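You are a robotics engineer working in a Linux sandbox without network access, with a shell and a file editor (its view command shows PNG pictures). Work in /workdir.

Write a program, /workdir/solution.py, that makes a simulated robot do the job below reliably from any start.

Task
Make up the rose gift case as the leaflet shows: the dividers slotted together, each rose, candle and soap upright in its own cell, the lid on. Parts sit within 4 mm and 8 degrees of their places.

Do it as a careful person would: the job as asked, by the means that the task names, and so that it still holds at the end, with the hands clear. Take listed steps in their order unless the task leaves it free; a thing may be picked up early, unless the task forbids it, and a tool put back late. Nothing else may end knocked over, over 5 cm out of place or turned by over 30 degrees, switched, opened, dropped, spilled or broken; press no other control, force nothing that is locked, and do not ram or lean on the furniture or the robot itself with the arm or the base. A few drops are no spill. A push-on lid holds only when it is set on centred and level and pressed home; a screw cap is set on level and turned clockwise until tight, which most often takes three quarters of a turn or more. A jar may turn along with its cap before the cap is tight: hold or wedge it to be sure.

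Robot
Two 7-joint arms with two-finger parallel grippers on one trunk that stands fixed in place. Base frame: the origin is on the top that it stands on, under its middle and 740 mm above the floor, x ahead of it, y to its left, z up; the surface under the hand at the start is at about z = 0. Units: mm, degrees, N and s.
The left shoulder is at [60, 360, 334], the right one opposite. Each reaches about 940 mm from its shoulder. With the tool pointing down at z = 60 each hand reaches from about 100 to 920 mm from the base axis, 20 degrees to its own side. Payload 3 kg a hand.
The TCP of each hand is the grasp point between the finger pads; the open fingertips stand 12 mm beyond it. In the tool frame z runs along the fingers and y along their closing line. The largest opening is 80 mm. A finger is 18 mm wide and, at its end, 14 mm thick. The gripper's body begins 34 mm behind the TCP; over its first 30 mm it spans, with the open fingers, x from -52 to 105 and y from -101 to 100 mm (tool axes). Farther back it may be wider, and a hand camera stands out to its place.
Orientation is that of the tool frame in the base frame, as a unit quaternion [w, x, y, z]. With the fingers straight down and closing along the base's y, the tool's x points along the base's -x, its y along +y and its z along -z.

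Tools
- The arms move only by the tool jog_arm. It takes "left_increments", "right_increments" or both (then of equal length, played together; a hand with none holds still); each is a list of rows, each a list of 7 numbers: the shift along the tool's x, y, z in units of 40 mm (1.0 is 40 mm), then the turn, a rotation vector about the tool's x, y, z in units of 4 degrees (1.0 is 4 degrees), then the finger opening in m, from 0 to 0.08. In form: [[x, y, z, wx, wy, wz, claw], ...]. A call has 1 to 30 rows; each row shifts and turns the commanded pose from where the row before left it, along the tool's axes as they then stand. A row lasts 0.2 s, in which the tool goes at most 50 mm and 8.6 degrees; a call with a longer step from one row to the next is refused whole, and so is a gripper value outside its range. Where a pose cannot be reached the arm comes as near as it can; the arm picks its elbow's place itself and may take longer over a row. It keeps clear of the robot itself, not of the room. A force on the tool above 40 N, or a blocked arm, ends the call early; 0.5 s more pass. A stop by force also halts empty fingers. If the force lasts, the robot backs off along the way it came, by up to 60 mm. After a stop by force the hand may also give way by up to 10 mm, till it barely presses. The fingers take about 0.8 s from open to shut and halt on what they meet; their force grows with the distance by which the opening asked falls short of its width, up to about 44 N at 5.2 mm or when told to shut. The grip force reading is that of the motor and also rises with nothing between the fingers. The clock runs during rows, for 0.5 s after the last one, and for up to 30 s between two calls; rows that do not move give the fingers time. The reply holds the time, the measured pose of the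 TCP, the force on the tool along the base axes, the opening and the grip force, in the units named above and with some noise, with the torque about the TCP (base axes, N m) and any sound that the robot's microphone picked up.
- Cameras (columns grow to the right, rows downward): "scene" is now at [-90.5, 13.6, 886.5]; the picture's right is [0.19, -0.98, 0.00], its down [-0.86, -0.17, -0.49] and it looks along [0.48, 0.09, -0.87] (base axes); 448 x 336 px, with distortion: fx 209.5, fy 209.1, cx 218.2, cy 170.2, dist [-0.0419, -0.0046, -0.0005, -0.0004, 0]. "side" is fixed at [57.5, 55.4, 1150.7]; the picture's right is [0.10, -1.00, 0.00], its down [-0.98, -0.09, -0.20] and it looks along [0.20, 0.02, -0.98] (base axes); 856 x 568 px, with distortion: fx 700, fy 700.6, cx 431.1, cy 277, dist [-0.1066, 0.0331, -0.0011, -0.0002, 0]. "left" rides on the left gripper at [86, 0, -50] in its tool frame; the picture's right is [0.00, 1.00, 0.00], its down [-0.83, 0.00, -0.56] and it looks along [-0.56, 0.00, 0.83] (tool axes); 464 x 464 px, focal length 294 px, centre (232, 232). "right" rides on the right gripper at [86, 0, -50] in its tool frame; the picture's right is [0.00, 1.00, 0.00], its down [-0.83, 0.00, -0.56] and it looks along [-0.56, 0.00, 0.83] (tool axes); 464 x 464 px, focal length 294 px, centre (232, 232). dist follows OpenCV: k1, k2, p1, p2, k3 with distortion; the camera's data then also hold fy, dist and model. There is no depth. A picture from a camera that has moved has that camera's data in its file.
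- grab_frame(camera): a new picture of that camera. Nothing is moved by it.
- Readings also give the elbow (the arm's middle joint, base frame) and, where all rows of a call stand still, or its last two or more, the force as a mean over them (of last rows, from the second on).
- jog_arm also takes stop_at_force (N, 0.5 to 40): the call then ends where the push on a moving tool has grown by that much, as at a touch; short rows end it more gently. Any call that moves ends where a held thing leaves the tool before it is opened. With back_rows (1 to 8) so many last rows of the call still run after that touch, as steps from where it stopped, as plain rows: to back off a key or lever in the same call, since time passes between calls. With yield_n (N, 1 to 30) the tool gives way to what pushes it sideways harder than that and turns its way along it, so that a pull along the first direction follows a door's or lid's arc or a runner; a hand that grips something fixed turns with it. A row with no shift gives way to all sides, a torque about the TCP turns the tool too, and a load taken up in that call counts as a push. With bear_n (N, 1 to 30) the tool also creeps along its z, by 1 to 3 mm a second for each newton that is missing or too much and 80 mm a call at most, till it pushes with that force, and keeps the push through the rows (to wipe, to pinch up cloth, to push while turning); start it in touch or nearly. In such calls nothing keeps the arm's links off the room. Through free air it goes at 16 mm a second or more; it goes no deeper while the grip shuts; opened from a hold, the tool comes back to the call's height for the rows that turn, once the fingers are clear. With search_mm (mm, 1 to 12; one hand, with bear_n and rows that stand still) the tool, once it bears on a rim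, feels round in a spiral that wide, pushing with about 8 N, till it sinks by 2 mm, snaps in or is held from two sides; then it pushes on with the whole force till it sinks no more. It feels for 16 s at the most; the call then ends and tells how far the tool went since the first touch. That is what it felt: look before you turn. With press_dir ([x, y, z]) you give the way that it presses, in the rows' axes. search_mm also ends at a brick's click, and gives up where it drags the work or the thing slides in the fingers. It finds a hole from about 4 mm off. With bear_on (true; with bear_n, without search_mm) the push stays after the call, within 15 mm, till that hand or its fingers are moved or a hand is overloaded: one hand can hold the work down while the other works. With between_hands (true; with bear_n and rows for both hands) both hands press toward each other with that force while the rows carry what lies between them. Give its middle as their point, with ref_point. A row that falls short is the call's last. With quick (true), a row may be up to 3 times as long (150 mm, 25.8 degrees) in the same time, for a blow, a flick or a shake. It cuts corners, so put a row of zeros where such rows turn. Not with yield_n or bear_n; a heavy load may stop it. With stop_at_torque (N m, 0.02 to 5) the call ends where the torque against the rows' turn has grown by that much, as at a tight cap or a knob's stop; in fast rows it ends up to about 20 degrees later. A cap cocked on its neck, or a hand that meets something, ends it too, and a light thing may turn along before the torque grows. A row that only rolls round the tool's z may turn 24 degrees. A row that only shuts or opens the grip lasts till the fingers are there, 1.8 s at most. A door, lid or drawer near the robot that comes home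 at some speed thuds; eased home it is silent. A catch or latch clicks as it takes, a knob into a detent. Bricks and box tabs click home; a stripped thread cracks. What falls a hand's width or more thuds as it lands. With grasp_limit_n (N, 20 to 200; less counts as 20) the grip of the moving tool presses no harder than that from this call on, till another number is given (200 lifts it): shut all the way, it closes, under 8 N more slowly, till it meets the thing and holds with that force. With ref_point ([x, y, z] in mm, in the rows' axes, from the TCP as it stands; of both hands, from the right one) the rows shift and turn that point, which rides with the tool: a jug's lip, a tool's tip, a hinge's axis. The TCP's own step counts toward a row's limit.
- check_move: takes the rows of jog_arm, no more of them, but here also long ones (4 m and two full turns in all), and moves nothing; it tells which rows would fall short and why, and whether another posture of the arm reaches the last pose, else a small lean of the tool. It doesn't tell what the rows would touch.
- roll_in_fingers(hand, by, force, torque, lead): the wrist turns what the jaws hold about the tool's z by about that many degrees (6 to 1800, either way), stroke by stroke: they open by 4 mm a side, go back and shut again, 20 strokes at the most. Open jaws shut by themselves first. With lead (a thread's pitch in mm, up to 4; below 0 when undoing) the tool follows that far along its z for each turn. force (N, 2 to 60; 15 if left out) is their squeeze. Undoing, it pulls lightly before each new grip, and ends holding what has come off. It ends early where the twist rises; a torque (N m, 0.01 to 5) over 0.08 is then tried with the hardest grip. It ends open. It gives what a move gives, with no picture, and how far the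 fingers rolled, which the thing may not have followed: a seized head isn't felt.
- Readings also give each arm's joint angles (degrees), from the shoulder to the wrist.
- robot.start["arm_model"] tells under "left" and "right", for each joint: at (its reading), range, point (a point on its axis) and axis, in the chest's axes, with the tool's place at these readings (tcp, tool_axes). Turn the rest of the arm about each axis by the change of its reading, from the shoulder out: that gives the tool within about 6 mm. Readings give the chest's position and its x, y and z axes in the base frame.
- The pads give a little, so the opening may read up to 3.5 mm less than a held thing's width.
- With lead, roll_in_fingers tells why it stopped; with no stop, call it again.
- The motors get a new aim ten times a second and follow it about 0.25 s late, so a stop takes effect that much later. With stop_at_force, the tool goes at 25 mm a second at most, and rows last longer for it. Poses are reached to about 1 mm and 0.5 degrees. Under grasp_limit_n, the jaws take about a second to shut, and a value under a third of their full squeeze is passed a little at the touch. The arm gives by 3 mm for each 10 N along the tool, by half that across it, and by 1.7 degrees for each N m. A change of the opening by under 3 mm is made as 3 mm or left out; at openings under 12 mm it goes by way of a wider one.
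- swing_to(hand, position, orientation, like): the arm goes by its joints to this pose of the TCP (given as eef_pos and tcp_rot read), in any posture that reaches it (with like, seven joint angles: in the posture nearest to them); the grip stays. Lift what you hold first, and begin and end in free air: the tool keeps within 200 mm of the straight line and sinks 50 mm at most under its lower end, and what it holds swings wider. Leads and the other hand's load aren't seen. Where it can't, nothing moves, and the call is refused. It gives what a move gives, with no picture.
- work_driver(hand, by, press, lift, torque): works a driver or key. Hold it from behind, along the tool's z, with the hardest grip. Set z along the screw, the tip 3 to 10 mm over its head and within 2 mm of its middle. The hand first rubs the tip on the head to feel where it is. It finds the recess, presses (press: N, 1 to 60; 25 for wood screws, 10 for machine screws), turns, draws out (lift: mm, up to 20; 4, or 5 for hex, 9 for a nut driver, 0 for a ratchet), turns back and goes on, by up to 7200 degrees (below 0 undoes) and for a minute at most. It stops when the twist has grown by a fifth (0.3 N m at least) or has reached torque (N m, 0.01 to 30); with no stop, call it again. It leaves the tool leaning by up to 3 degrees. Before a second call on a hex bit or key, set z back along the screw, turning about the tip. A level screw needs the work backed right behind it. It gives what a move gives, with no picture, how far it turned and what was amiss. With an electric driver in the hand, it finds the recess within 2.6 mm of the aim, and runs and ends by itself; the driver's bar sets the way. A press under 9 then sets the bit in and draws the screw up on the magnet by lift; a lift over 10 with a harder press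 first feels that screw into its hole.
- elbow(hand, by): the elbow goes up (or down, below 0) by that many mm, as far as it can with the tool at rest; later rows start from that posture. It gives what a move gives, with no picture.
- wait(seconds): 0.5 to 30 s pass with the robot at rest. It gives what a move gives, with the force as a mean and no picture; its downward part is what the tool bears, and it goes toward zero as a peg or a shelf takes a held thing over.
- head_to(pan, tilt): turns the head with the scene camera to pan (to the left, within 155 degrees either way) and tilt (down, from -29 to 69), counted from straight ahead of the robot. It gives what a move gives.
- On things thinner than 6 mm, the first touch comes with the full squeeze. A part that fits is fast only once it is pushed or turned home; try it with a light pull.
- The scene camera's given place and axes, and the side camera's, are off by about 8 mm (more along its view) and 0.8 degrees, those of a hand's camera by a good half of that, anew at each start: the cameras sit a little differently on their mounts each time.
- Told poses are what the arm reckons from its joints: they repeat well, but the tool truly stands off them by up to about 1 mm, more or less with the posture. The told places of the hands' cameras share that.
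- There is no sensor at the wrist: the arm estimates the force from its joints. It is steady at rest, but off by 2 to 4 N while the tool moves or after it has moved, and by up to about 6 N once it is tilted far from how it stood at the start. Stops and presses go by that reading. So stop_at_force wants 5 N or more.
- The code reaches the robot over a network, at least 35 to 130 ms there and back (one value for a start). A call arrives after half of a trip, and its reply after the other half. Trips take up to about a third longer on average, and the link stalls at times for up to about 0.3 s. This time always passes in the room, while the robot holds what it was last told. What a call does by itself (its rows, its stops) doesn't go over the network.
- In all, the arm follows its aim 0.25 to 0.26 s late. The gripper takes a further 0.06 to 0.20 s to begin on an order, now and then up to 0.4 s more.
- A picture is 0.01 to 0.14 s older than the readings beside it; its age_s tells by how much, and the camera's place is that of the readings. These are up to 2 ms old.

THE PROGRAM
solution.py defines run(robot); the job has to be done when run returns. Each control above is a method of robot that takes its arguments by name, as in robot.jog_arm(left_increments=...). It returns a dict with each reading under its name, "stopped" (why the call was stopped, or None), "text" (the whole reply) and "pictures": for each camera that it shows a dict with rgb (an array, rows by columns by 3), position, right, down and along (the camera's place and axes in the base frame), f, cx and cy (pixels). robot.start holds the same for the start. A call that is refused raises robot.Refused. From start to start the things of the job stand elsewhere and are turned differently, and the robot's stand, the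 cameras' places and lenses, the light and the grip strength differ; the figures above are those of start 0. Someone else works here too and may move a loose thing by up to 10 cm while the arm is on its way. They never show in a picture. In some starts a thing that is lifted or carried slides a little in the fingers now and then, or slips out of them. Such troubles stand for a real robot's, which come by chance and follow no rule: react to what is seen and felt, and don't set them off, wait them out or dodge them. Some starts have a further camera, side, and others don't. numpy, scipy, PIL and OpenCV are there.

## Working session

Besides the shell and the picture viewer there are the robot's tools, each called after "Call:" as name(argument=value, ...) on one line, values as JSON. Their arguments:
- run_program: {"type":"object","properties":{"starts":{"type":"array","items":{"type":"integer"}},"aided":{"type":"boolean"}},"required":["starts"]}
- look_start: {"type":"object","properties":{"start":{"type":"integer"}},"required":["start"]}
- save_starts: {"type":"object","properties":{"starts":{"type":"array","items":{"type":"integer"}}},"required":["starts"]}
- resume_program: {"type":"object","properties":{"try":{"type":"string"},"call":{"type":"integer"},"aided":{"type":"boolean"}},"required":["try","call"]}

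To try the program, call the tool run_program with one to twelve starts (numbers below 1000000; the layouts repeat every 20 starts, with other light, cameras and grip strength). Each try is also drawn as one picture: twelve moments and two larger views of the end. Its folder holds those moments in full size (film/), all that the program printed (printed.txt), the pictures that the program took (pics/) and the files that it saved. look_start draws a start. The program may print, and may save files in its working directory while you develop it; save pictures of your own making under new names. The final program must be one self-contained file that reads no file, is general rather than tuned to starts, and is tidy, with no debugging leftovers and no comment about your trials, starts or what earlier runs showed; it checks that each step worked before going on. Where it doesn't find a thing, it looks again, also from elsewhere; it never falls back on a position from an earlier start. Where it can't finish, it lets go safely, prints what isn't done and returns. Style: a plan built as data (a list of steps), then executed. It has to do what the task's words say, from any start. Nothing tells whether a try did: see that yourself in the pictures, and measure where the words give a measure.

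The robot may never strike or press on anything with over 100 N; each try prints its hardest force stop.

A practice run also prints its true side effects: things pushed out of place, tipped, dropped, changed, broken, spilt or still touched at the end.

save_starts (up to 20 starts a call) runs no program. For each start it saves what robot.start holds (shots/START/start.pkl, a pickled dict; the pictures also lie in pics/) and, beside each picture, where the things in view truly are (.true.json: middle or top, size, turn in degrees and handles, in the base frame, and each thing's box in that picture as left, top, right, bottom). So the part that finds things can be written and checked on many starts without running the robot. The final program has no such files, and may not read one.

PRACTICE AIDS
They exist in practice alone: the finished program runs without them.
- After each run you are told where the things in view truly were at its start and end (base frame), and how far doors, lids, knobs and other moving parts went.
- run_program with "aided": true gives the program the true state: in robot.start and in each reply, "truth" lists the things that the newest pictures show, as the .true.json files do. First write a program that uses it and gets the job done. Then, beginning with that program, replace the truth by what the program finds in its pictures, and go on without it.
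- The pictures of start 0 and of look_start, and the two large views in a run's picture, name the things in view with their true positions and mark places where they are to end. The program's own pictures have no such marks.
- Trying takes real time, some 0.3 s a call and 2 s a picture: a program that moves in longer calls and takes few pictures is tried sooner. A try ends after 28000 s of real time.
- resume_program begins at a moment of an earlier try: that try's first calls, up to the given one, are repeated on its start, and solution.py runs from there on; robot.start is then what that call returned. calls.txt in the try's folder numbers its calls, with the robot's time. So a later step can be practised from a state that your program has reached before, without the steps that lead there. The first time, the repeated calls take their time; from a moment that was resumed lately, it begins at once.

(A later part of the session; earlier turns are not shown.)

View /workdir/runs/008_start7/film.png

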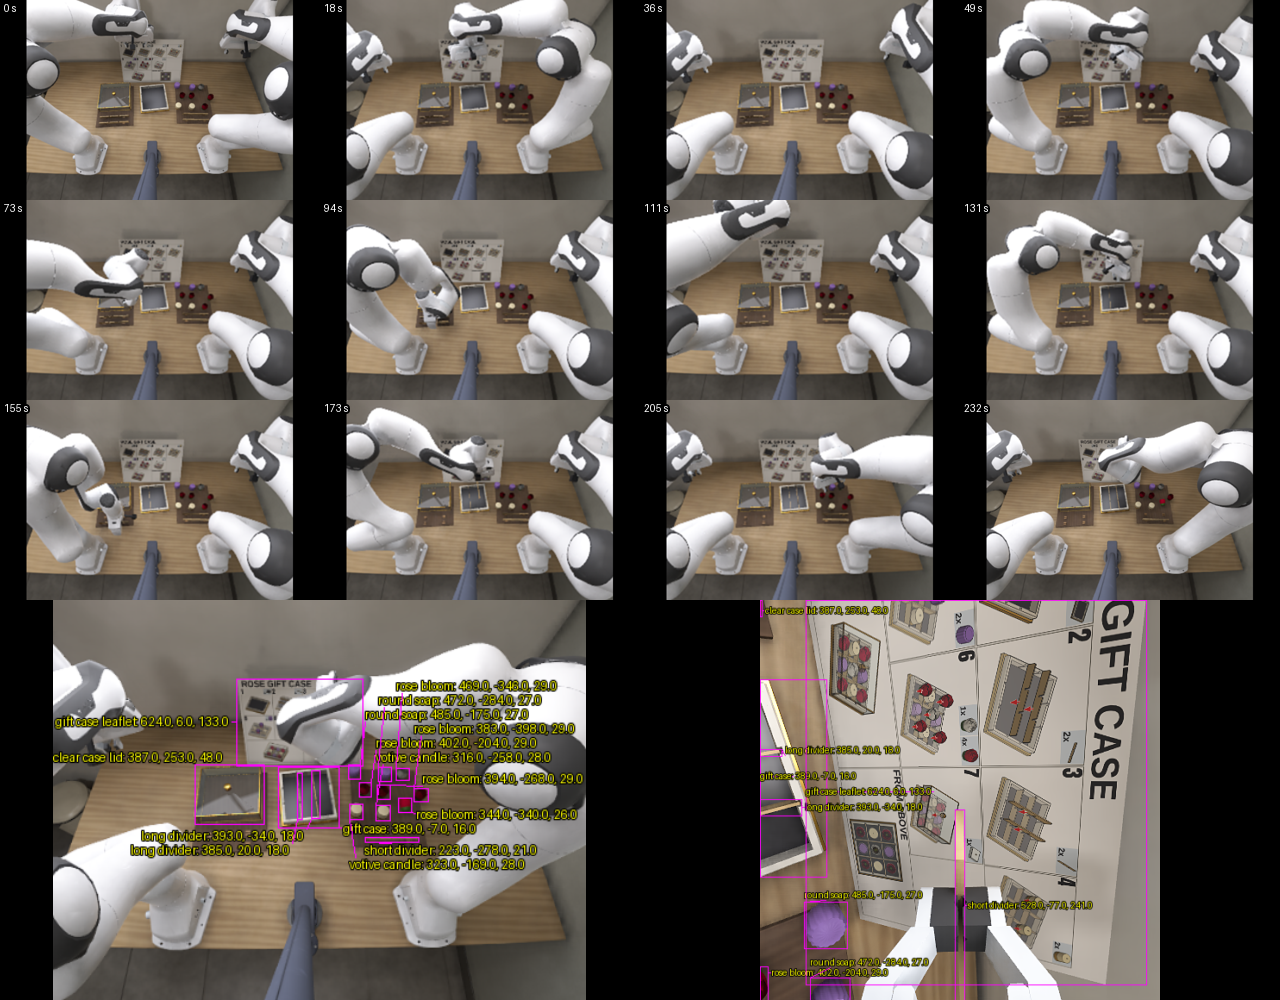

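```bash
cd /workdir && wc -l src/*.py && cat build.sh && cat src/a_geom.py src/b_motion.py
```

```text
  265 src/a_geom.py
  338 src/b_motion.py
   57 src/c_parts.py
   74 src/collect.py
  435 src/d_vision.py
  185 src/e_scene.py
  352 src/f_job.py
   53 src/z_dev.py
 1759 total
cd /workdir; cat src/a_geom.py src/b_motion.py src/c_parts.py src/d_vision.py src/e_scene.py src/f_job.py > final.py; cat final.py src/z_dev.py > solution.py; python3 -c "import ast;ast.parse(open('solution.py').read())"
"""Makes up the rose gift case with two arms, seeing through the cameras on their hands.

Lengths are in mm. Angles are in degrees unless a name or a comment says otherwise.
A pose is a 4 x 4 matrix in the base frame.
"""
from dataclasses import dataclass, field
from itertools import product

import cv2
import numpy as np
from scipy.optimize import least_squares, minimize
from scipy.spatial import cKDTree
from scipy.spatial.transform import Rotation

UP = np.array([0.0, 0.0, 1.0])
CAMERA = np.array([86.0, 0.0, -50.0])  # in the tool's frame


class Trouble(Exception):
    """A step did not work out; it may be tried again after a new look."""


# ---------------------------------------------------------------- geometry

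def turn(axis, degrees):
    """Rotation matrices about a coordinate axis (0, 1 or 2), for one angle or an array of them."""
    angle = np.radians(degrees)
    i, j = (axis + 1) % 3, (axis + 2) % 3
    rot = np.zeros(np.shape(angle) + (3, 3))
    rot[..., axis, axis] = 1
    rot[..., i, i] = rot[..., j, j] = np.cos(angle)
    rot[..., j, i] = np.sin(angle)
    rot[..., i, j] = -np.sin(angle)
    return rot


def pose(position=(0, 0, 0), rot=np.eye(3)):
    result = np.eye(4)
    result[:3, :3], result[:3, 3] = rot, position
    return result


def small_pose(six):
    """A pose from a shift and a rotation vector in degrees."""
    return pose(six[:3], cv2.Rodrigues(np.radians(np.asarray(six[3:6], float)))[0])


def inverse(frame):
    return pose(-frame[:3, :3].T @ frame[:3, 3], frame[:3, :3].T)


def carry(frame, points):
    """Points given in a frame, as seen from outside it."""
    return np.asarray(points, float) @ frame[:3, :3].T + frame[:3, 3]


def shifted(frame, by):
    return pose(frame[:3, 3] + by, frame[:3, :3])


def rotation_vector(rot):
    return Rotation.from_matrix(rot).as_rotvec(degrees=True)


def difference(a, b):
    """The distance and the angle between two poses."""
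    return norm(a[:3, 3] - b[:3, 3]), norm(rotation_vector(a[:3, :3].T @ b[:3, :3]))


def between(a, b, share):
    rot = small_pose([0, 0, 0, *share * rotation_vector(a[:3, :3].T @ b[:3, :3])])[:3, :3]
    return pose(a[:3, 3] + share * (b[:3, 3] - a[:3, 3]), a[:3, :3] @ rot)


def norm(vectors):
    return np.sqrt(np.sum(np.square(vectors), axis=-1))


def unit(vectors):
    return vectors / np.maximum(norm(vectors), 1e-9)[..., None]


def bearing(vector):
    return np.degrees(np.arctan2(vector[1], vector[0]))


def yaw_of(frame):
    return bearing(frame[:3, 0])


def tilt_of(frame):
    return np.degrees(np.arccos(np.clip(frame[2, 2], -1, 1)))


def wrap(degrees, period=360):
    return (degrees + period / 2) % period - period / 2


def pointing_down(yaw, pitch=0.0):
    """The tool pointing down, its camera facing `yaw`; a pitch above 0 raises the camera's side."""
    return turn(2, yaw) @ np.diag([-1.0, 1.0, -1.0]) @ turn(1, pitch)


def facing(eye, target, yaw):
    """The tool's pose with its camera at `eye`, turned toward `yaw`, and `target` in sight clear of the fingers."""
    sight = unit(np.subtract(target, eye))
    across = turn(2, yaw)[:, 1]
    across = unit(across - (across @ sight) * sight)
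    rot = np.c_[np.cross(across, sight), across, sight] @ turn(1, 24)
    return pose(eye - rot @ CAMERA, rot)


def line_points(start, end, spacing):
    return np.linspace(start, end, int(np.ceil(norm(np.subtract(end, start)) / spacing)) + 1)


def corners(half, z=0.0):
    """The corners of a level rectangle, counter-clockwise."""
    return np.array([(half[0] * i, half[1] * j, z) for i, j in ((1, -1), (1, 1), (-1, 1), (-1, -1))], float)


def ring_points(half, z, spacing):
    ends = corners(half, z)
    return np.vstack([line_points(ends[k - 1], ends[k], spacing)[1:] for k in range(4)])


def sheet_points(half, z, spacing):
    xs, ys = (line_points([-h], [h], spacing)[:, 0] for h in half)
    return np.array([(x, y, z) for x in xs for y in ys])


def as_balls(points, radius=0.0):
    points = np.atleast_2d(points)
    return np.c_[points, np.broadcast_to(radius, len(points))]


def box_gaps(boxes, points):
    """The distance of each point from the nearest of some boxes, given by their opposite corners."""
    excess = np.abs(points[..., None, :] - boxes.mean(1)) - (boxes[:, 1] - boxes[:, 0]) / 2
    return (norm(np.maximum(excess, 0)) + np.minimum(excess.max(-1), 0)).min(-1)


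def boxes_around(points, size=60.0):
    """Boxes of at most about that size that together hold some points."""
    cells = np.unique((points - points.min(0)) // size, axis=0, return_inverse=True)[1].ravel()
    return np.array([(points[cells == k].min(0), points[cells == k].max(0)) for k in range(cells.max() + 1)])


def box_corners(boxes):
    picks = np.array(list(product((0, 1), repeat=3)))
    return np.asarray(boxes)[:, picks, np.arange(3)].reshape(-1, 3)


# ---------------------------------------------------------------- the shape of the robot

LINKS = [(0, 0, 0), (0, 0, -90), (0, 316, 90), (82.5, 0, 90), (-82.5, 384, -90), (0, 0, 90), (88, 0, 90)]
WRIST_TO_TCP = 207.0
LINK_BALLS = [  # link (0 is the foot, seen from the shoulder), middle in that link, radius
    (0, 0, 0, -314, 72), (0, 0, 0, -260, 63), (0, 0, 0, -205, 57), (0, -75, 0, -285, 75),
    (1, 0, -75, 0, 58), (1, 0, -30, 0, 60), (1, 0, -35, -65, 60), (1, 0, -10, -120, 58), (1, 0, 0, -165, 56),
    (2, 0, 0, 30, 60), (2, 0, 0, 75, 58), (2, 0, -65, 35, 60), (2, 0, -120, 10, 58), (2, 0, -170, 0, 56),
    (3, 0, 0, -100, 57), (3, 25, 20, -55, 55), (3, 82, 62, 0, 53), (3, 82, 20, 0, 53),
    (4, 0, 0, 20, 53), (4, 0, 0, 62, 53), (4, -45, 45, 25, 55), (4, -82, 95, 0, 57),
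    (5, 0, 0, -225, 56), (5, 0, 35, -180, 48), (5, 0, 70, -130, 38), (5, 0, 85, -75, 40),
    (5, 0, 82, 0, 50), (5, 0, 35, 0, 48),
    (6, 0, 0, 10, 48), (6, 45, 10, 0, 48), (6, 88, 38, 0, 46), (6, 88, -10, 0, 46),
    (7, 0, 0, 75, 46),
]
BALL_LINK = np.array([ball[0] for ball in LINK_BALLS])
BALL_MIDDLE = np.array([ball[1:4] for ball in LINK_BALLS], float)
BALL_RADIUS = np.array([ball[4] for ball in LINK_BALLS], float)
HAND_BOXES = np.array([  # body, camera and back plate, by opposite corners in the tool frame
    ((-24, -98, -50), (24, 98, -34)), ((-30, -102, -60), (30, 102, -42)), ((-33, -103, -135), (33, 103, -60)),
    ((33, -20, -105), (115, 20, -52)), ((-52, -25, -90), (-33, 25, -46))], float)
FINGERTIP = 12.0
MAST = as_balls(line_points((0, 0, 0), (-90, 0, 900), 60), 70)


def finger_boxes(opening):
    half = opening / 2
    one = np.array([((-9, half, -8), (9, half + 14, FINGERTIP)), ((-11, half + 3, -20), (11, half + 19, -8)),
                    ((-11, half + 8, -34), (11, half + 26, -20))], float)
    return np.vstack([one, np.sort(one * [1, -1, 1], axis=1)])


class Chain:
    """The kinematics of one arm. A posture is its seven joint readings."""

    def __init__(self, model, chest):
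        self.sign = np.sign(model['axis'][0][2])
        self.shoulder = np.add(chest, model['point'][0])
        self.low, self.high = np.array(model['range'], float).T

    def frames(self, postures):
        """Axes and origins of the foot, the seven links and the tool."""
        s = self.sign
        angles = np.atleast_2d(postures) * [s, 1, s, -1, s, -1, s] + [0, 0, 0, 0, 0, 180, 180]
        rots = [np.tile(np.eye(3), (len(angles), 1, 1))]
        origins = [np.tile(self.shoulder, (len(angles), 1))]
        for (across, along, twist), angle in zip(LINKS, angles.T):
            origins.append(origins[-1] + rots[-1] @ (turn(0, twist) @ [across, 0, along]))
            rots.append(rots[-1] @ turn(0, twist) @ turn(2, angle))
        origins.append(origins[-1] + WRIST_TO_TCP * rots[-1][:, :, 2])
        return np.stack(rots + rots[-1:], 1), np.stack(origins, 1)

    def tool(self, posture):
        rots, origins = self.frames(posture)
        return pose(origins[0, -1], rots[0, -1])

    def balls(self, rots, origins):
        return origins[:, BALL_LINK] + np.einsum('nbij,bj->nbi', rots[:, BALL_LINK], BALL_MIDDLE)

    def room_in_joints(self, postures):
        return np.minimum(postures - self.low, self.high - postures).min(-1)

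    def postures(self, tool, step=5.0):
        """All postures that reach a pose, with the last joint taken in steps."""
        s = self.sign
        last = np.arange(self.low[6] + 3, self.high[6] - 2, step)
        rot6 = tool[:3, :3] @ turn(2, -s * last - 180) @ turn(0, -90)
        wrist = tool[:3, 3] - WRIST_TO_TCP * tool[:3, 2] - LINKS[6][0] * rot6[:, :, 0]
        back6 = np.einsum('nji,nj->ni', rot6, self.shoulder - wrist)
        bend, upper, fore = LINKS[3][0], LINKS[2][1], LINKS[4][1]
        a, b = np.hypot(bend, upper), np.hypot(bend, fore)
        cosine = (a * a + b * b - norm(back6) ** 2) / (2 * a * b)
        q4 = np.degrees(np.arccos(np.clip(cosine, -1, 1)) - np.pi
                        - np.arctan2(bend, upper) - np.arctan2(bend, fore))
        back4 = turn(2, -q4) @ np.array([-bend, -upper, 0]) - [-bend, fore, 0]
        sine = back6[:, 2] / back4[:, 0]
        valid = (np.abs(cosine) < 1) & (np.abs(sine) < 1)
        first = np.degrees(np.arcsin(np.clip(sine, -1, 1)))
        found = []
        for q5, side in product((first, 180 - first), (1, -1)):
            q6 = np.degrees(np.arctan2(back4[:, 1], back4[:, 0] * np.cos(np.radians(q5)))
                            - np.arctan2(back6[:, 1], back6[:, 0]))
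            forearm = turn(0, 90) @ turn(2, q4) @ turn(0, -90) @ turn(2, q5) @ turn(0, 90) @ turn(2, q6)
            rot3 = rot6 @ forearm.transpose(0, 2, 1)
            q1 = np.degrees(np.arctan2(side * rot3[:, 1, 2], side * rot3[:, 0, 2]))
            q2 = np.degrees(side * np.arccos(np.clip(rot3[:, 2, 2], -1, 1)))
            q3 = np.degrees(np.arctan2(side * rot3[:, 2, 1], -side * rot3[:, 2, 0]))
            found.append(np.stack([s * q1, q2, s * q3, -q4, s * wrap(q5), wrap(110 - q6) + 70, last], 1)[valid])
        found = np.vstack(found)
        return found[self.room_in_joints(found) > 2]

    def follow(self, posture, tools):
        """The postures along a list of nearby poses, each by the least change; None if one is out of reach."""
        signs = np.array([self.sign, 1, self.sign, -1, self.sign, -1, self.sign])
        posture, result = np.array(posture, float), []
        for tool in tools:
            for _ in range(8):
                rots, origins = (each[0] for each in self.frames(posture))
                error = np.r_[(tool[:3, 3] - origins[-1]) / 300,
                              cv2.Rodrigues(tool[:3, :3] @ rots[-1].T)[0].ravel()]
                if norm(error) < 2e-3:
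                    break
                axes = rots[1:8, :, 2] * signs[:, None]
                jacobian = np.c_[np.cross(axes, origins[-1] - origins[1:8]) / 300, axes].T
                room = np.minimum(posture - self.low, self.high - posture)
                weighted = jacobian * np.clip(room / 15, 0.02, 1)
                change = weighted.T @ np.linalg.solve(weighted @ jacobian.T + 1e-4 * np.eye(6), error)
                posture = np.clip(posture + np.degrees(change), self.low + 1, self.high - 1)
            else:
                return None
            result.append(posture)
        return np.array(result)


# ---------------------------------------------------------------- moving an arm

ROW_SECONDS, ROW_SHIFT, ROW_TURN, ROWS_A_CALL = 0.2, 40.0, 4.0, 30
NO_BOXES = np.zeros((0, 2, 3))


class Stopped(Trouble):
    """The robot ended a move early."""


class Touched(Stopped):
    """The robot ended a move at a force."""


class Lost(Stopped):
    """What the hand held has slipped out of it."""


class Clutter:
    """What an arm has to keep clear of: some points, and the sides of the box that it has to stay in."""

    def __init__(self, points, room):
        self.points, self.room = points, room
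        self.tree = cKDTree(points)

    def gaps_to_room(self, points):
        return np.minimum(points - self.room[0], self.room[1] - points).min(-1)

    def gap_to_boxes(self, tool, boxes, enough=30.0):
        ends = carry(tool, box_corners(boxes))
        near = self.points[((self.points > ends.min(0) - enough) & (self.points < ends.max(0) + enough)).all(1)]
        return box_gaps(boxes, carry(inverse(tool), near)).min(initial=min(enough, self.gaps_to_room(ends).min()))

    def gaps_to_balls(self, middles, radii):
        gaps = np.minimum(self.gaps_to_room(middles), self.tree.query(middles, distance_upper_bound=130)[0])
        return (gaps - radii).min(-1)


class Arm:
    """One arm with its hand: what it last read, where it is told to be, and how it gets elsewhere."""

    def __init__(self, robot, name):
        self.robot, self.name = robot, name
        self.chain = Chain(robot.start['arm_model'][name], robot.start['chest position'])
        self.side = np.sign(self.chain.shoulder[1])
        self.other = None
        self.load = NO_BOXES
        self.lens, self.cast = np.zeros(6), np.zeros(2)
        self.random = np.random.default_rng(0)
        self.read(robot.start)
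        self.aim, self.opening = self.tool, min(self.width, 80.0)

    def read(self, reply):
        w, x, y, z = reply[self.name + '_tcp_rot']
        self.tool = pose(reply[self.name + '_eef_pos'], Rotation.from_quat([x, y, z, w]).as_matrix())
        self.posture = np.array(reply[self.name + '_joint angles'], float)
        self.width = reply[self.name + '_width']
        self.force = np.array(reply[self.name + '_force'], float)

    def take_in(self, reply):
        """Reads the reply to a move, and raises if the move was cut short."""
        self.read(reply)
        why = reply['stopped']
        if why:
            self.aim = self.tool
            kind = Lost if 'left the' in why else Touched if 'force' in why or 'touch' in why else Stopped
            raise kind(f'the {self.name} arm {why}')

    def look(self):
        """A picture from the hand's camera, once the arm has come to rest."""
        self.read(self.robot.wait(seconds=0.5))
        return View(self.robot.grab_frame(camera=self.name)['pictures'][self.name], self)

    def boxes(self, opening=None):
        return np.vstack([HAND_BOXES, finger_boxes(self.width if opening is None else opening), self.load])

    def body(self):
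        """The whole arm as balls, for the other one to keep clear of."""
        links = as_balls(self.chain.balls(*self.chain.frames(self.posture))[0], BALL_RADIUS)
        hand = [(0, -65, -75), (0, 0, -75), (0, 65, -75), (75, 0, -75), (0, -30, -20), (0, 30, -20)]
        return np.vstack([links, as_balls(carry(self.tool, hand), 55)])

    # ---- clearance

    def own_gaps(self, postures, clutter):
        """For each posture, the least gap of the links from anything and of the hand from the robot."""
        rots, origins = self.chain.frames(postures)
        middles = self.chain.balls(rots, origins)
        inner, outer, moving = BALL_LINK <= 2, BALL_LINK >= 5, BALL_LINK >= 2
        gaps = (norm(middles[:, inner, None] - middles[:, None, outer])
                - BALL_RADIUS[inner, None] - BALL_RADIUS[outer]).min((1, 2))
        foreign = np.vstack([self.other.body(), MAST])
        gaps = np.minimum(gaps, (norm(middles[:, moving, None] - foreign[:, :3])
                                 - BALL_RADIUS[moving, None] - foreign[:, 3]).min((1, 2)) - 10)
        gaps = np.minimum(gaps, clutter.gaps_to_balls(middles[:, moving], BALL_RADIUS[moving]) - 5)
        around = np.concatenate([middles[:, inner], np.tile(foreign[:, :3], (len(middles), 1, 1))], 1)
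        local = np.einsum('nbi,nij->nbj', around - origins[:, -1:], rots[:, -1])
        hand = box_gaps(np.vstack([HAND_BOXES[1:], finger_boxes(80)[[0, 3]], self.load]), local)
        gaps = np.minimum(gaps, (hand - np.r_[BALL_RADIUS[inner], foreign[:, 3]]).min(1))
        forearm = np.einsum('nbi,nij->nbj', middles[:, BALL_LINK == 5] - origins[:, -1:], rots[:, -1])
        return np.minimum(gaps, (box_gaps(HAND_BOXES[2:4], forearm) - BALL_RADIUS[BALL_LINK == 5]).min(1) + 15)

    def ease(self, postures, clutter):
        """How comfortable each posture is, by its gaps and by the room left in the joints; under 0 is unfit."""
        gaps, room = self.own_gaps(postures, clutter), self.chain.room_in_joints(postures)
        return np.minimum(np.minimum(gaps, 45), 3 * (room - 2))

    def is_clear(self, postures, clutter, margin):
        """Whether a way keeps a margin; near its ends it need not be wider than it is there."""
        own = self.own_gaps(postures, clutter)
        if own.min() < min(10, own[0] - 2, own[-1] - 2):
            return False
        rots, origins = self.chain.frames(postures)
        boxes = self.boxes()
        gaps = np.array([clutter.gap_to_boxes(pose(origin, rot), boxes)
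                         for origin, rot in zip(origins[:, -1], rots[:, -1])])
        return gaps.min() >= min(margin, gaps[0] - 2, gaps[-1] - 2)

    # ---- straight moves

    def rows(self, goals, speed, turn_speed=38.0):
        """Rows of jog_arm from the present aim through some poses, slowing down at the last."""
        rows, at = [], self.aim
        for goal in goals:
            distance, angle = difference(at, goal)
            count = int(np.ceil(max(distance / speed, angle / turn_speed) / ROW_SECONDS + 1e-6))
            shares = list(np.arange(1, count + 1) / count)
            if goal is goals[-1] and max(distance / 10, angle / 3) > count:
                shares.insert(-1, 1 - 0.2 / count)
            origin = at
            for share in shares:
                to = between(origin, goal, share)
                step = inverse(at) @ to
                rows.append([*step[:3, 3] / ROW_SHIFT, *rotation_vector(step[:3, :3]) / ROW_TURN,
                             self.opening / 1000])
                at = to
        return [[float(value) for value in row] for row in rows]

    def jog(self, rows, **options):
        for first in range(0, len(rows), ROWS_A_CALL):
            reply = self.robot.jog_arm(**{self.name + '_increments': rows[first:first + ROWS_A_CALL]}, **options)
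            self.take_in(reply)

    def move(self, *goals, speed=120.0, **options):
        """Takes the tool through some poses in straight lines."""
        self.jog(self.rows(goals, speed), **options)
        distance, angle = difference(self.tool, goals[-1])
        self.aim = goals[-1]
        if distance > 6 or angle > 3:
            self.aim = self.tool
            raise Trouble(f'the {self.name} arm fell short by {distance:.0f} mm and {angle:.0f} degrees')

    def settle(self, goal, within=0.35):
        """Corrects the aim until the tool stands at a pose as exactly as it will."""
        for _ in range(4):
            distance, angle = difference(self.tool, goal)
            if distance < within and angle < within / 2:
                break
            self.move(goal @ inverse(self.tool) @ self.aim, speed=40.0)

    def feel(self, by, force, speed=20.0):
        """Shifts the tool until it touches something; returns how much of the way was left."""
        goal = shifted(self.tool, by)
        try:
            self.move(shifted(self.aim, by), speed=speed, stop_at_force=force)
        except Touched:
            return (goal[:3, 3] - self.tool[:3, 3]) @ unit(by)
        return 0.0

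    def can_move(self, *goals):
        rows = self.rows(goals, speed=2000.0, turn_speed=400.0)
        reply = self.robot.check_move(**{self.name + '_increments': rows})
        return 'fall short' not in reply['text']

    def grip(self, opening, **options):
        self.opening = float(np.clip(opening, 0, 80))
        self.jog([[0.0] * 6 + [self.opening / 1000]] * 2, **options)

    def trace(self, posture, goals):
        """The postures that straight moves through some poses would pass, or None."""
        tools, at = [], self.chain.tool(posture)
        for goal in goals:
            distance, angle = difference(at, goal)
            count = int(max(distance / 25, angle / 8)) + 1
            tools += [between(at, goal, (k + 1) / count) for k in range(count)]
            at = goal
        return self.chain.follow(posture, tools)

    # ---- swings

    def joint_line(self, start, end):
        return np.linspace(start, end, int(np.abs(end - start).max() / 4) + 2)

    def route(self, goal, clutter, margin):
        """Postures to pass on the way to a posture, or None."""
        start = self.posture

        def clear(*stops):
            line = np.vstack([self.joint_line(a, b) for a, b in zip(stops, stops[1:])])
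            return self.is_clear(line, clutter, margin)

        if clear(start, goal):
            return [goal]
        lifted = []
        for posture in (start, goal):
            way = self.trace(posture, [shifted(self.chain.tool(posture), 90 * UP)])
            lifted.append(posture if way is None else way[-1])
        if clear(start, *lifted, goal):
            return lifted + [goal]
        for spread in np.repeat([10, 20, 35, 50], 25):
            via = (lifted[0] + lifted[1]) / 2 + self.random.normal(0, spread, 7)
            via = np.clip(via, self.chain.low + 10, self.chain.high - 10)
            if self.own_gaps(via, clutter)[0] > 25 and self.chain.tool(via)[2, 3] > 120:
                for stops in ([via], [lifted[0], via, lifted[1]]):
                    if clear(start, *stops, goal):
                        return stops + [goal]
        return None

    def swing(self, stops):
        """Goes through some postures, in pieces short enough to leave the robot no other way to choose.

        Returns whether the robot took them all."""
        for stop in stops:
            line = self.joint_line(self.posture, stop)
            points = self.chain.frames(line)[1][:, -1]
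            first = 0
            while first < len(line) - 1:
                last = first + 1
                while last < len(line) - 1 and last - first < 40 and self.is_direct(points[first:last + 2]):
                    last += 1
                if not self.swing_once(line[last]):
                    return False
                first = last
        return True

    @staticmethod
    def is_direct(points):
        chord = np.linspace(points[0], points[-1], len(points))
        return norm(points - chord).max() < 130 and points[:, 2].min() > chord[:, 2].min() - 25

    def swing_once(self, posture):
        goal = self.chain.tool(posture)
        x, y, z, w = Rotation.from_matrix(goal[:3, :3]).as_quat()
        try:
            reply = self.robot.swing_to(hand=self.name, position=goal[:3, 3].tolist(), like=posture.tolist(),
                                        orientation=[float(w), float(x), float(y), float(z)])
        except self.robot.Refused:
            return False
        self.take_in(reply)
        self.aim = self.tool
        return True

    # ---- getting somewhere

    def stances(self, way, clutter):
        """Postures at the first of some poses from which straight moves get through the rest.

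        Returns pairs of a score and a posture, the best first."""
        postures = self.chain.postures(way[-1])
        if not len(postures):
            return []
        ease = self.ease(postures, clutter)
        change = np.abs(postures - self.posture) @ [1, 1, 1, 1, 1, 1, 0.4]
        scores = np.where(ease > 0, ease - 0.03 * change - 0.04 * np.abs(postures[:, [2, 4]]).sum(1), -np.inf)
        found, tried = [], []
        for k in np.argsort(-scores):
            if len(tried) == 4 or not np.isfinite(scores[k]):
                break
            if any(np.abs(postures[k] - other).max() < 25 for other in tried):
                continue
            tried.append(postures[k])
            back = self.trace(postures[k], way[::-1])
            least = -1 if back is None else self.ease(back, clutter).min()
            if least > 0:
                found.append((scores[k] + min(least - ease[k], 0), back[-1]))
        return sorted(found, key=lambda pair: -pair[0])

    def glide(self, way, clutter, margin, speed, least=18):
        """Goes to the first pose of a way in straight moves, if that leaves the arm fit for the rest."""
        goal, here = way[0], self.aim
        heights = max(here[2, 3], goal[2, 3]) + np.array([0, 30, 70])
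        for lead in [[]] + [[shifted(end, (z - end[2, 3]) * UP) for end in (here, goal)] for z in heights]:
            there = self.trace(self.posture, lead + [goal])
            rest = None if there is None else self.trace(there[-1], way)
            if rest is None:
                continue
            needed = min(least, self.ease(self.posture[None], clutter)[0] - 3)
            if self.ease(there, clutter).min() < needed or self.ease(rest, clutter).min() < least:
                continue
            if self.is_clear(np.vstack([self.posture, there]), clutter, margin) and self.can_move(*lead, *way):
                self.move(*lead, goal, speed=speed)
                return True
        return False

    def reach(self, way, clutter, margin=15.0):
        """Goes to the first of some poses, in a posture from which the rest can follow in straight moves."""
        near = difference(self.aim, way[0])
        laden = len(self.load) > 0
        if (laden or near[0] < 250 and near[1] < 50) and self.glide(way, clutter, margin, 130 if laden else 200):
            return
        for _, posture in self.stances(way, clutter):
            stops = self.route(posture, clutter, margin)
            if stops and self.swing(stops) and (len(way) == 1 or self.can_move(*way)):
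                return
        if not self.glide(way, clutter, margin, 130, least=3):
            raise Trouble(f'the {self.name} arm finds no way to {way[-1][:3, 3].round()}')

    def best_of(self, options, clutter, opening=None, gap=3.0, count=5):
        """Ranks ways, each given after a score of its own, by how well the arm can follow them.

        The options come best first; only the first few that the hand fits through are weighed."""
        boxes, ranked = np.vstack([HAND_BOXES, finger_boxes(self.width if opening is None else opening)]), []
        for option in options:
            score, way = option[:2]
            room = min(clutter.gap_to_boxes(tool, boxes) for tool in way[::-1])
            stances = self.stances(way, clutter) if room >= gap else []
            if stances:
                ranked.append((score + stances[0][0] + 2 * min(room, 10), option))
            if len(ranked) == count:
                break
        return [option for _, option in sorted(ranked, key=lambda pair: -pair[0])]

    def go_look(self, eye, target, clutter):
        """A picture of a place from some point, with the hand turned any way that is easy."""
        ahead = bearing(np.subtract(target, self.chain.shoulder))
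        yaws = sorted(ahead + np.arange(-180, 180, 30), key=lambda yaw: abs(wrap(yaw - ahead))
                      + 0.5 * abs(wrap(yaw - bearing(-self.tool[:3, 0]))))
        for _, way in self.best_of([(0, [facing(eye, target, yaw)]) for yaw in yaws], clutter, gap=18, count=3):
            try:
                self.reach(way, clutter)
            except Stopped:
                raise
            except Trouble:
                continue
            return self.look()
        return None
```

```bash
cd /workdir && cat src/c_parts.py src/e_scene.py
```

```text
# ---------------------------------------------------------------- the parts
# Each part's frame stands in the middle of its foot, with x along its length.

MAT_TOP = 8.0
CASE_INSIDE, CASE_RIM, CASE_FOOT = (90.0, 81.0), (97.2, 88.2), (104.0, 95.0)
CASE_TOP, CASE_FLOOR = 31.0, 5.5
CELL = np.array([61.0, 55.0])
DIVIDERS = {'long divider': 93.0, 'short divider': 84.0}  # half lengths
DIVIDER_HEIGHT, DIVIDER_THICKNESS, DIVIDER_BEVEL = 26.0, 3.0, 0.9
LID_SIDES, LID_FRAME, LID_TOP = (103.0, 94.0), (101.7, 92.7), 57.0
KNOB_RADIUS, KNOB_TOP = 11.0, 80.0
LEAFLET_HALF, LEAFLET_TOP, LEAFLET_LEAN = 210.0, 265.0, 0.55
ROSE = [(0, 13.3), (11, 15.5), (22, 18.5), (30, 19.6), (36, 19.2), (40.5, 17.4), (43, 14)]
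PROFILES = {  # heights and radii of the round parts
    'red rose': np.array(ROSE), 'white rose': np.array(ROSE), 'candle': np.array([(0, 18.2), (38.5, 19.3)]),
    'soap': np.array([(0, 18.5), (2, 20.4), (26, 21.3), (33, 19.7), (38, 15.5)])}
WAIST = 20.0  # about half the height of each of them


def circle_points(radius, z, count):
    return carry(pose(z * UP), turn(2, np.arange(count) * 360 / count)[:, :, 0] * radius)


def surface_points(kind):
    """Points that cover a part closely enough for no finger to fit between them."""
    if kind in PROFILES:
        heights, radii = PROFILES[kind].T
        rings = [circle_points(np.interp(z, heights, radii), z, 14) for z in np.linspace(0, heights[-1], 6)]
        return np.vstack(rings + [circle_points(7, z, 4) for z in heights[[0, -1]]])
    if kind in DIVIDERS:
        return np.vstack([ring_points((DIVIDERS[kind], DIVIDER_THICKNESS / 2), z, 7)
                          for z in np.linspace(0, DIVIDER_HEIGHT, 3)])
    if kind == 'holder':
        return np.vstack([sheet_points((9, 7), 9, 7) + (x, 0, 0) for x in (-55, 55)])
    if kind == 'case':
        return np.vstack([ring_points(CASE_INSIDE, CASE_TOP, 7), ring_points(CASE_RIM, CASE_TOP, 7),
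                          ring_points(CASE_FOOT, 14, 7), sheet_points(CASE_INSIDE, CASE_FLOOR, 12)])
    if kind == 'lid':
        return np.vstack([sheet_points(LID_SIDES, LID_TOP, 11), circle_points(KNOB_RADIUS, KNOB_TOP, 8)]
                         + [ring_points(LID_SIDES, z, 11) for z in np.linspace(0, LID_TOP, 6)])
    return np.vstack([line_points((z * LEAFLET_LEAN, -LEAFLET_HALF, z), (z * LEAFLET_LEAN, LEAFLET_HALF, z), 13)
                      for z in np.linspace(0, LEAFLET_TOP, 24)])


@dataclass(eq=False)
class Thing:
    kind: str
    frame: np.ndarray

    def middle(self):
        height = WAIST if self.kind in PROFILES else DIVIDER_HEIGHT / 2 if self.kind in DIVIDERS else 0
        return carry(self.frame, height * UP)

    def points(self):
        return carry(self.frame, surface_points(self.kind))


# ---------------------------------------------------------------- what is known of the table

FEET = [np.vstack([circle_points(radius, z, 12) for z in (0, 330)]) + (x, y, 0)
        for x, y, radius in ((35, 360, 110), (35, -360, 110), (0, 0, 70))]


class Scene:
    """The things on the table as they were last seen, and the looks that keep them up to date."""

    def __init__(self):
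        self.things = []
        self.room = np.array([(-400.0, -640.0, 0.0), (690.0, 640.0, 2000.0)])
        self.chart = Chart(5.0)
        self.mat = np.zeros(self.chart.places.shape[:2], np.float32)
        self.wood = self.mat.copy()

    def all(self, *kinds):
        return [thing for thing in self.things if thing.kind in kinds]

    def one(self, kind):
        return next(iter(self.all(kind)), None)

    def put(self, kind, frame):
        """Notes where the only thing of a kind is; what stands in the case goes along with it."""
        thing = self.one(kind)
        if thing is None:
            self.things.append(Thing(kind, frame))
            return
        for each in [other for other in self.things if kind == 'case' and self.in_case(other)]:
            each.frame = frame @ inverse(thing.frame) @ each.frame
        thing.frame = frame

    def in_case(self, thing):
        case = self.one('case')
        return thing is not case and (np.abs(carry(inverse(case.frame), thing.middle())[:2]) < CASE_INSIDE).all()

    def clutter(self, *without):
        """Everything but some things; while the table is unknown, all the room that things may take up."""
        points = [thing.points() for thing in self.things if thing not in without]
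        points.append(np.insert(self.chart.places[::2, ::2][self.mat[::2, ::2] > 0.5], 2, MAT_TOP, axis=1))
        if not self.one('leaflet'):
            points += [surface_points('leaflet') + (480, y, 0) for y in (-200, 200)]
        if not self.one('lid'):
            points.append(sheet_points((220, 700), KNOB_TOP + MAT_TOP, 25) + (400, 0, 0))
        return Clutter(np.vstack(points), self.room)

    def solids(self, *kinds):
        return [thing.points() for thing in self.all(*kinds)]

    def ground_at(self, point):
        cell = np.round((point[:2] - self.chart.places[0, 0]) / self.chart.step).astype(int)
        return MAT_TOP * (self.mat[*np.clip(cell, 0, np.array(self.mat.shape) - 1)] > 0.5)

    def note_ground(self, views):
        """Notes where the mats are and where the table top is bare."""
        mat, seen = self.chart.lay(views, lambda view: cv2.medianBlur(view.mask('mat'), 5), MAT_TOP)
        wood, _ = self.chart.lay(views, lambda view: cv2.medianBlur(view.mask('wood'), 5), 0)
        mat = cv2.morphologyEx(np.float32(mat > 0.5), cv2.MORPH_OPEN, np.ones((3, 3), np.uint8))
        mat = cv2.morphologyEx(mat, cv2.MORPH_CLOSE, np.ones((13, 13), np.uint8))
        self.mat, self.wood = np.where(seen > 0.5, mat, self.mat), np.where(seen > 0.5, wood, self.wood)

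    def note_room(self):
        """Lets the arms go as far sideways as the table was seen to reach."""
        wide = np.flatnonzero((self.wood > 0.7).sum(0) > 12)
        ends = self.chart.places[0, wide[[0, -1]], 1]
        self.room[:, 1] = min(ends[0] + 10, self.room[0, 1]), max(ends[1] - 10, self.room[1, 1])

    # ---- looks

    def views_of(self, arm, target, offsets):
        """Pictures of a place from some offsets, as far as the arm gets there."""
        clutter = self.clutter()
        views = [arm.go_look(np.add(target, offset), target, clutter) for offset in offsets]
        return [view for view in views if view]

    def pair_over(self, arm, target, height, apart):
        """Two pictures of a place from above, some way apart."""
        views, outward = [], turn(2, bearing(np.subtract(target, arm.chain.shoulder)))
        offsets = [outward @ (x * apart, y * apart, height) for x, y in ((0, -0.5), (0, 0.5), (0.7, 0), (1, 0.6))]
        offsets[:2] = sorted(offsets[:2], key=lambda offset: norm(target + offset - arm.tool[:3, 3]))
        while offsets and len(views) < 2:
            views += self.views_of(arm, target, [offsets.pop(0)])
        if len(views) < 2:
            raise Trouble(f'the {arm.name} hand cannot look at {np.round(target)}')
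        return views

    def survey(self, arm):
        """Pictures of an arm's half of the table."""
        return [view for y in (410, 220, 20) for view in self.views_of(arm, (350, arm.side * y, 0), [(30, 0, 440)])]

    def calibrate(self, arm, survey):
        """Finds the case, and by it how the camera truly sits on the hand."""
        arm.cast = colour_cast(survey)
        for _ in range(3):
            frame = self.one('case').frame if self.one('case') else spot_case(survey)
            middle = frame[:3, 3] + CASE_TOP * UP
            views = self.views_of(arm, middle, [(20, 0, 330), (-10, 75, 215), (-75, 0, 165), (-10, -75, 215),
                                                (30, 0, 190)])
            frame, lens, fit = fit_lens(views, spot_case(views[:2]))
            if len(views) > 2 and fit.shares().min() > 0.6:
                arm.lens = lens
                self.put('case', self.like_before(frame))
                for view in survey + views:
                    view.refresh()
                return
            self.put('case', spot_case(self.survey(arm)[1:]))
        raise Trouble('the case is not to be seen')

    def like_before(self, frame):
        """The case's frame, turned end for end if that is nearer to how it was."""
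        case = self.one('case')
        return frame @ pose(rot=turn(2, 180)) if case and frame[:3, 0] @ case.frame[:3, 0] < 0 else frame

    def track_case(self, views, hidden=()):
        """Updates the case's place by some pictures; returns whether they show it about where it was."""
        frame, fit = fit_case(views, self.one('case').frame, hidden=hidden)
        along = np.abs(CASE_MARKS[:, 3]) > 0.5
        seen = fit.shares().min() > 0.55 and min(fit.met[:, along].sum(), fit.met[:, ~along].sum()) >= 10
        if seen:
            self.put('case', frame)
        return seen

    def find_case(self, arm):
        """Looks for the case from above, where it was and farther off."""
        for height in (260, 430):
            views = self.pair_over(arm, self.one('case').frame[:3, 3], height, 110)
            frame, fit = fit_case(views, self.like_before(spot_case(views)))
            if fit.shares().min() > 0.55 and fit.met.sum() > 200:
                self.put('case', frame)
                return
        raise Trouble('the case is not to be seen')

    def note_lid(self, views):
        """Notes the lid if some pictures show it; returns whether they do."""
        frame, fit = fit_lid(views, spot_lid(views, MAT_TOP)[1], [10, 10, 4, 4, 4, 10])
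        seen = fit.met.sum() > max(0.5 * fit.shown.sum(), 150)
        if seen:
            self.put('lid', frame)
        return seen

    def note_leaflet(self, views):
        rating, frame = spot_leaflet(views)
        if rating > 0.6:
            self.put('leaflet', frame)

    def forget(self, views, *kinds):
        """Drops the loose things of some kinds whose places are in sight."""
        for thing in self.all(*kinds):
            if not self.in_case(thing) and all(view.shows(thing.middle())[0] for view in views):
                self.things.remove(thing)

    def note(self, thing):
        """Notes a loose thing in place of what was thought to be there."""
        kinds = PROFILES if thing.kind in PROFILES else DIVIDERS
        for other in self.all(*kinds):
            if norm(other.middle() - thing.middle()) < 25 and not self.in_case(other):
                self.things.remove(other)
        self.things.append(thing)

    def note_dividers(self, views, kind):
        self.forget(views, kind)
        found = []
        for frame in spot_dividers(views, kind, MAT_TOP, self.solids('case', 'lid', 'leaflet') + FEET):
            frame = fit_divider(views, kind, frame)
            if frame is not None and all(abs(carry(inverse(other), frame[:3, 3])[1]) > 8 for other in found):
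                found.append(frame)
                self.note(Thing(kind, frame))

    def note_rounds(self, views):
        self.forget(views, *PROFILES)
        hidden = self.solids('case', 'lid', 'leaflet') + FEET
        for kind, middle in spot_rounds(views, hidden):
            frame, misfit = fit_round(views, kind, middle, hidden=hidden)
            on_table = box_gaps(self.room[None], middle + 100 * UP) < -30
            if misfit < 2.5 and on_table and body_share(views, kind, frame, 28) > 0.4:
                self.note(Thing(kind, self.at_rest(frame)))

    def at_rest(self, frame):
        """A round part's frame, set straight on the ground if it nearly is."""
        if tilt_of(frame) > 11:
            return frame
        middle = carry(frame, (WAIST + 5) * UP)
        return pose([*middle[:2], self.ground_at(middle)])
```

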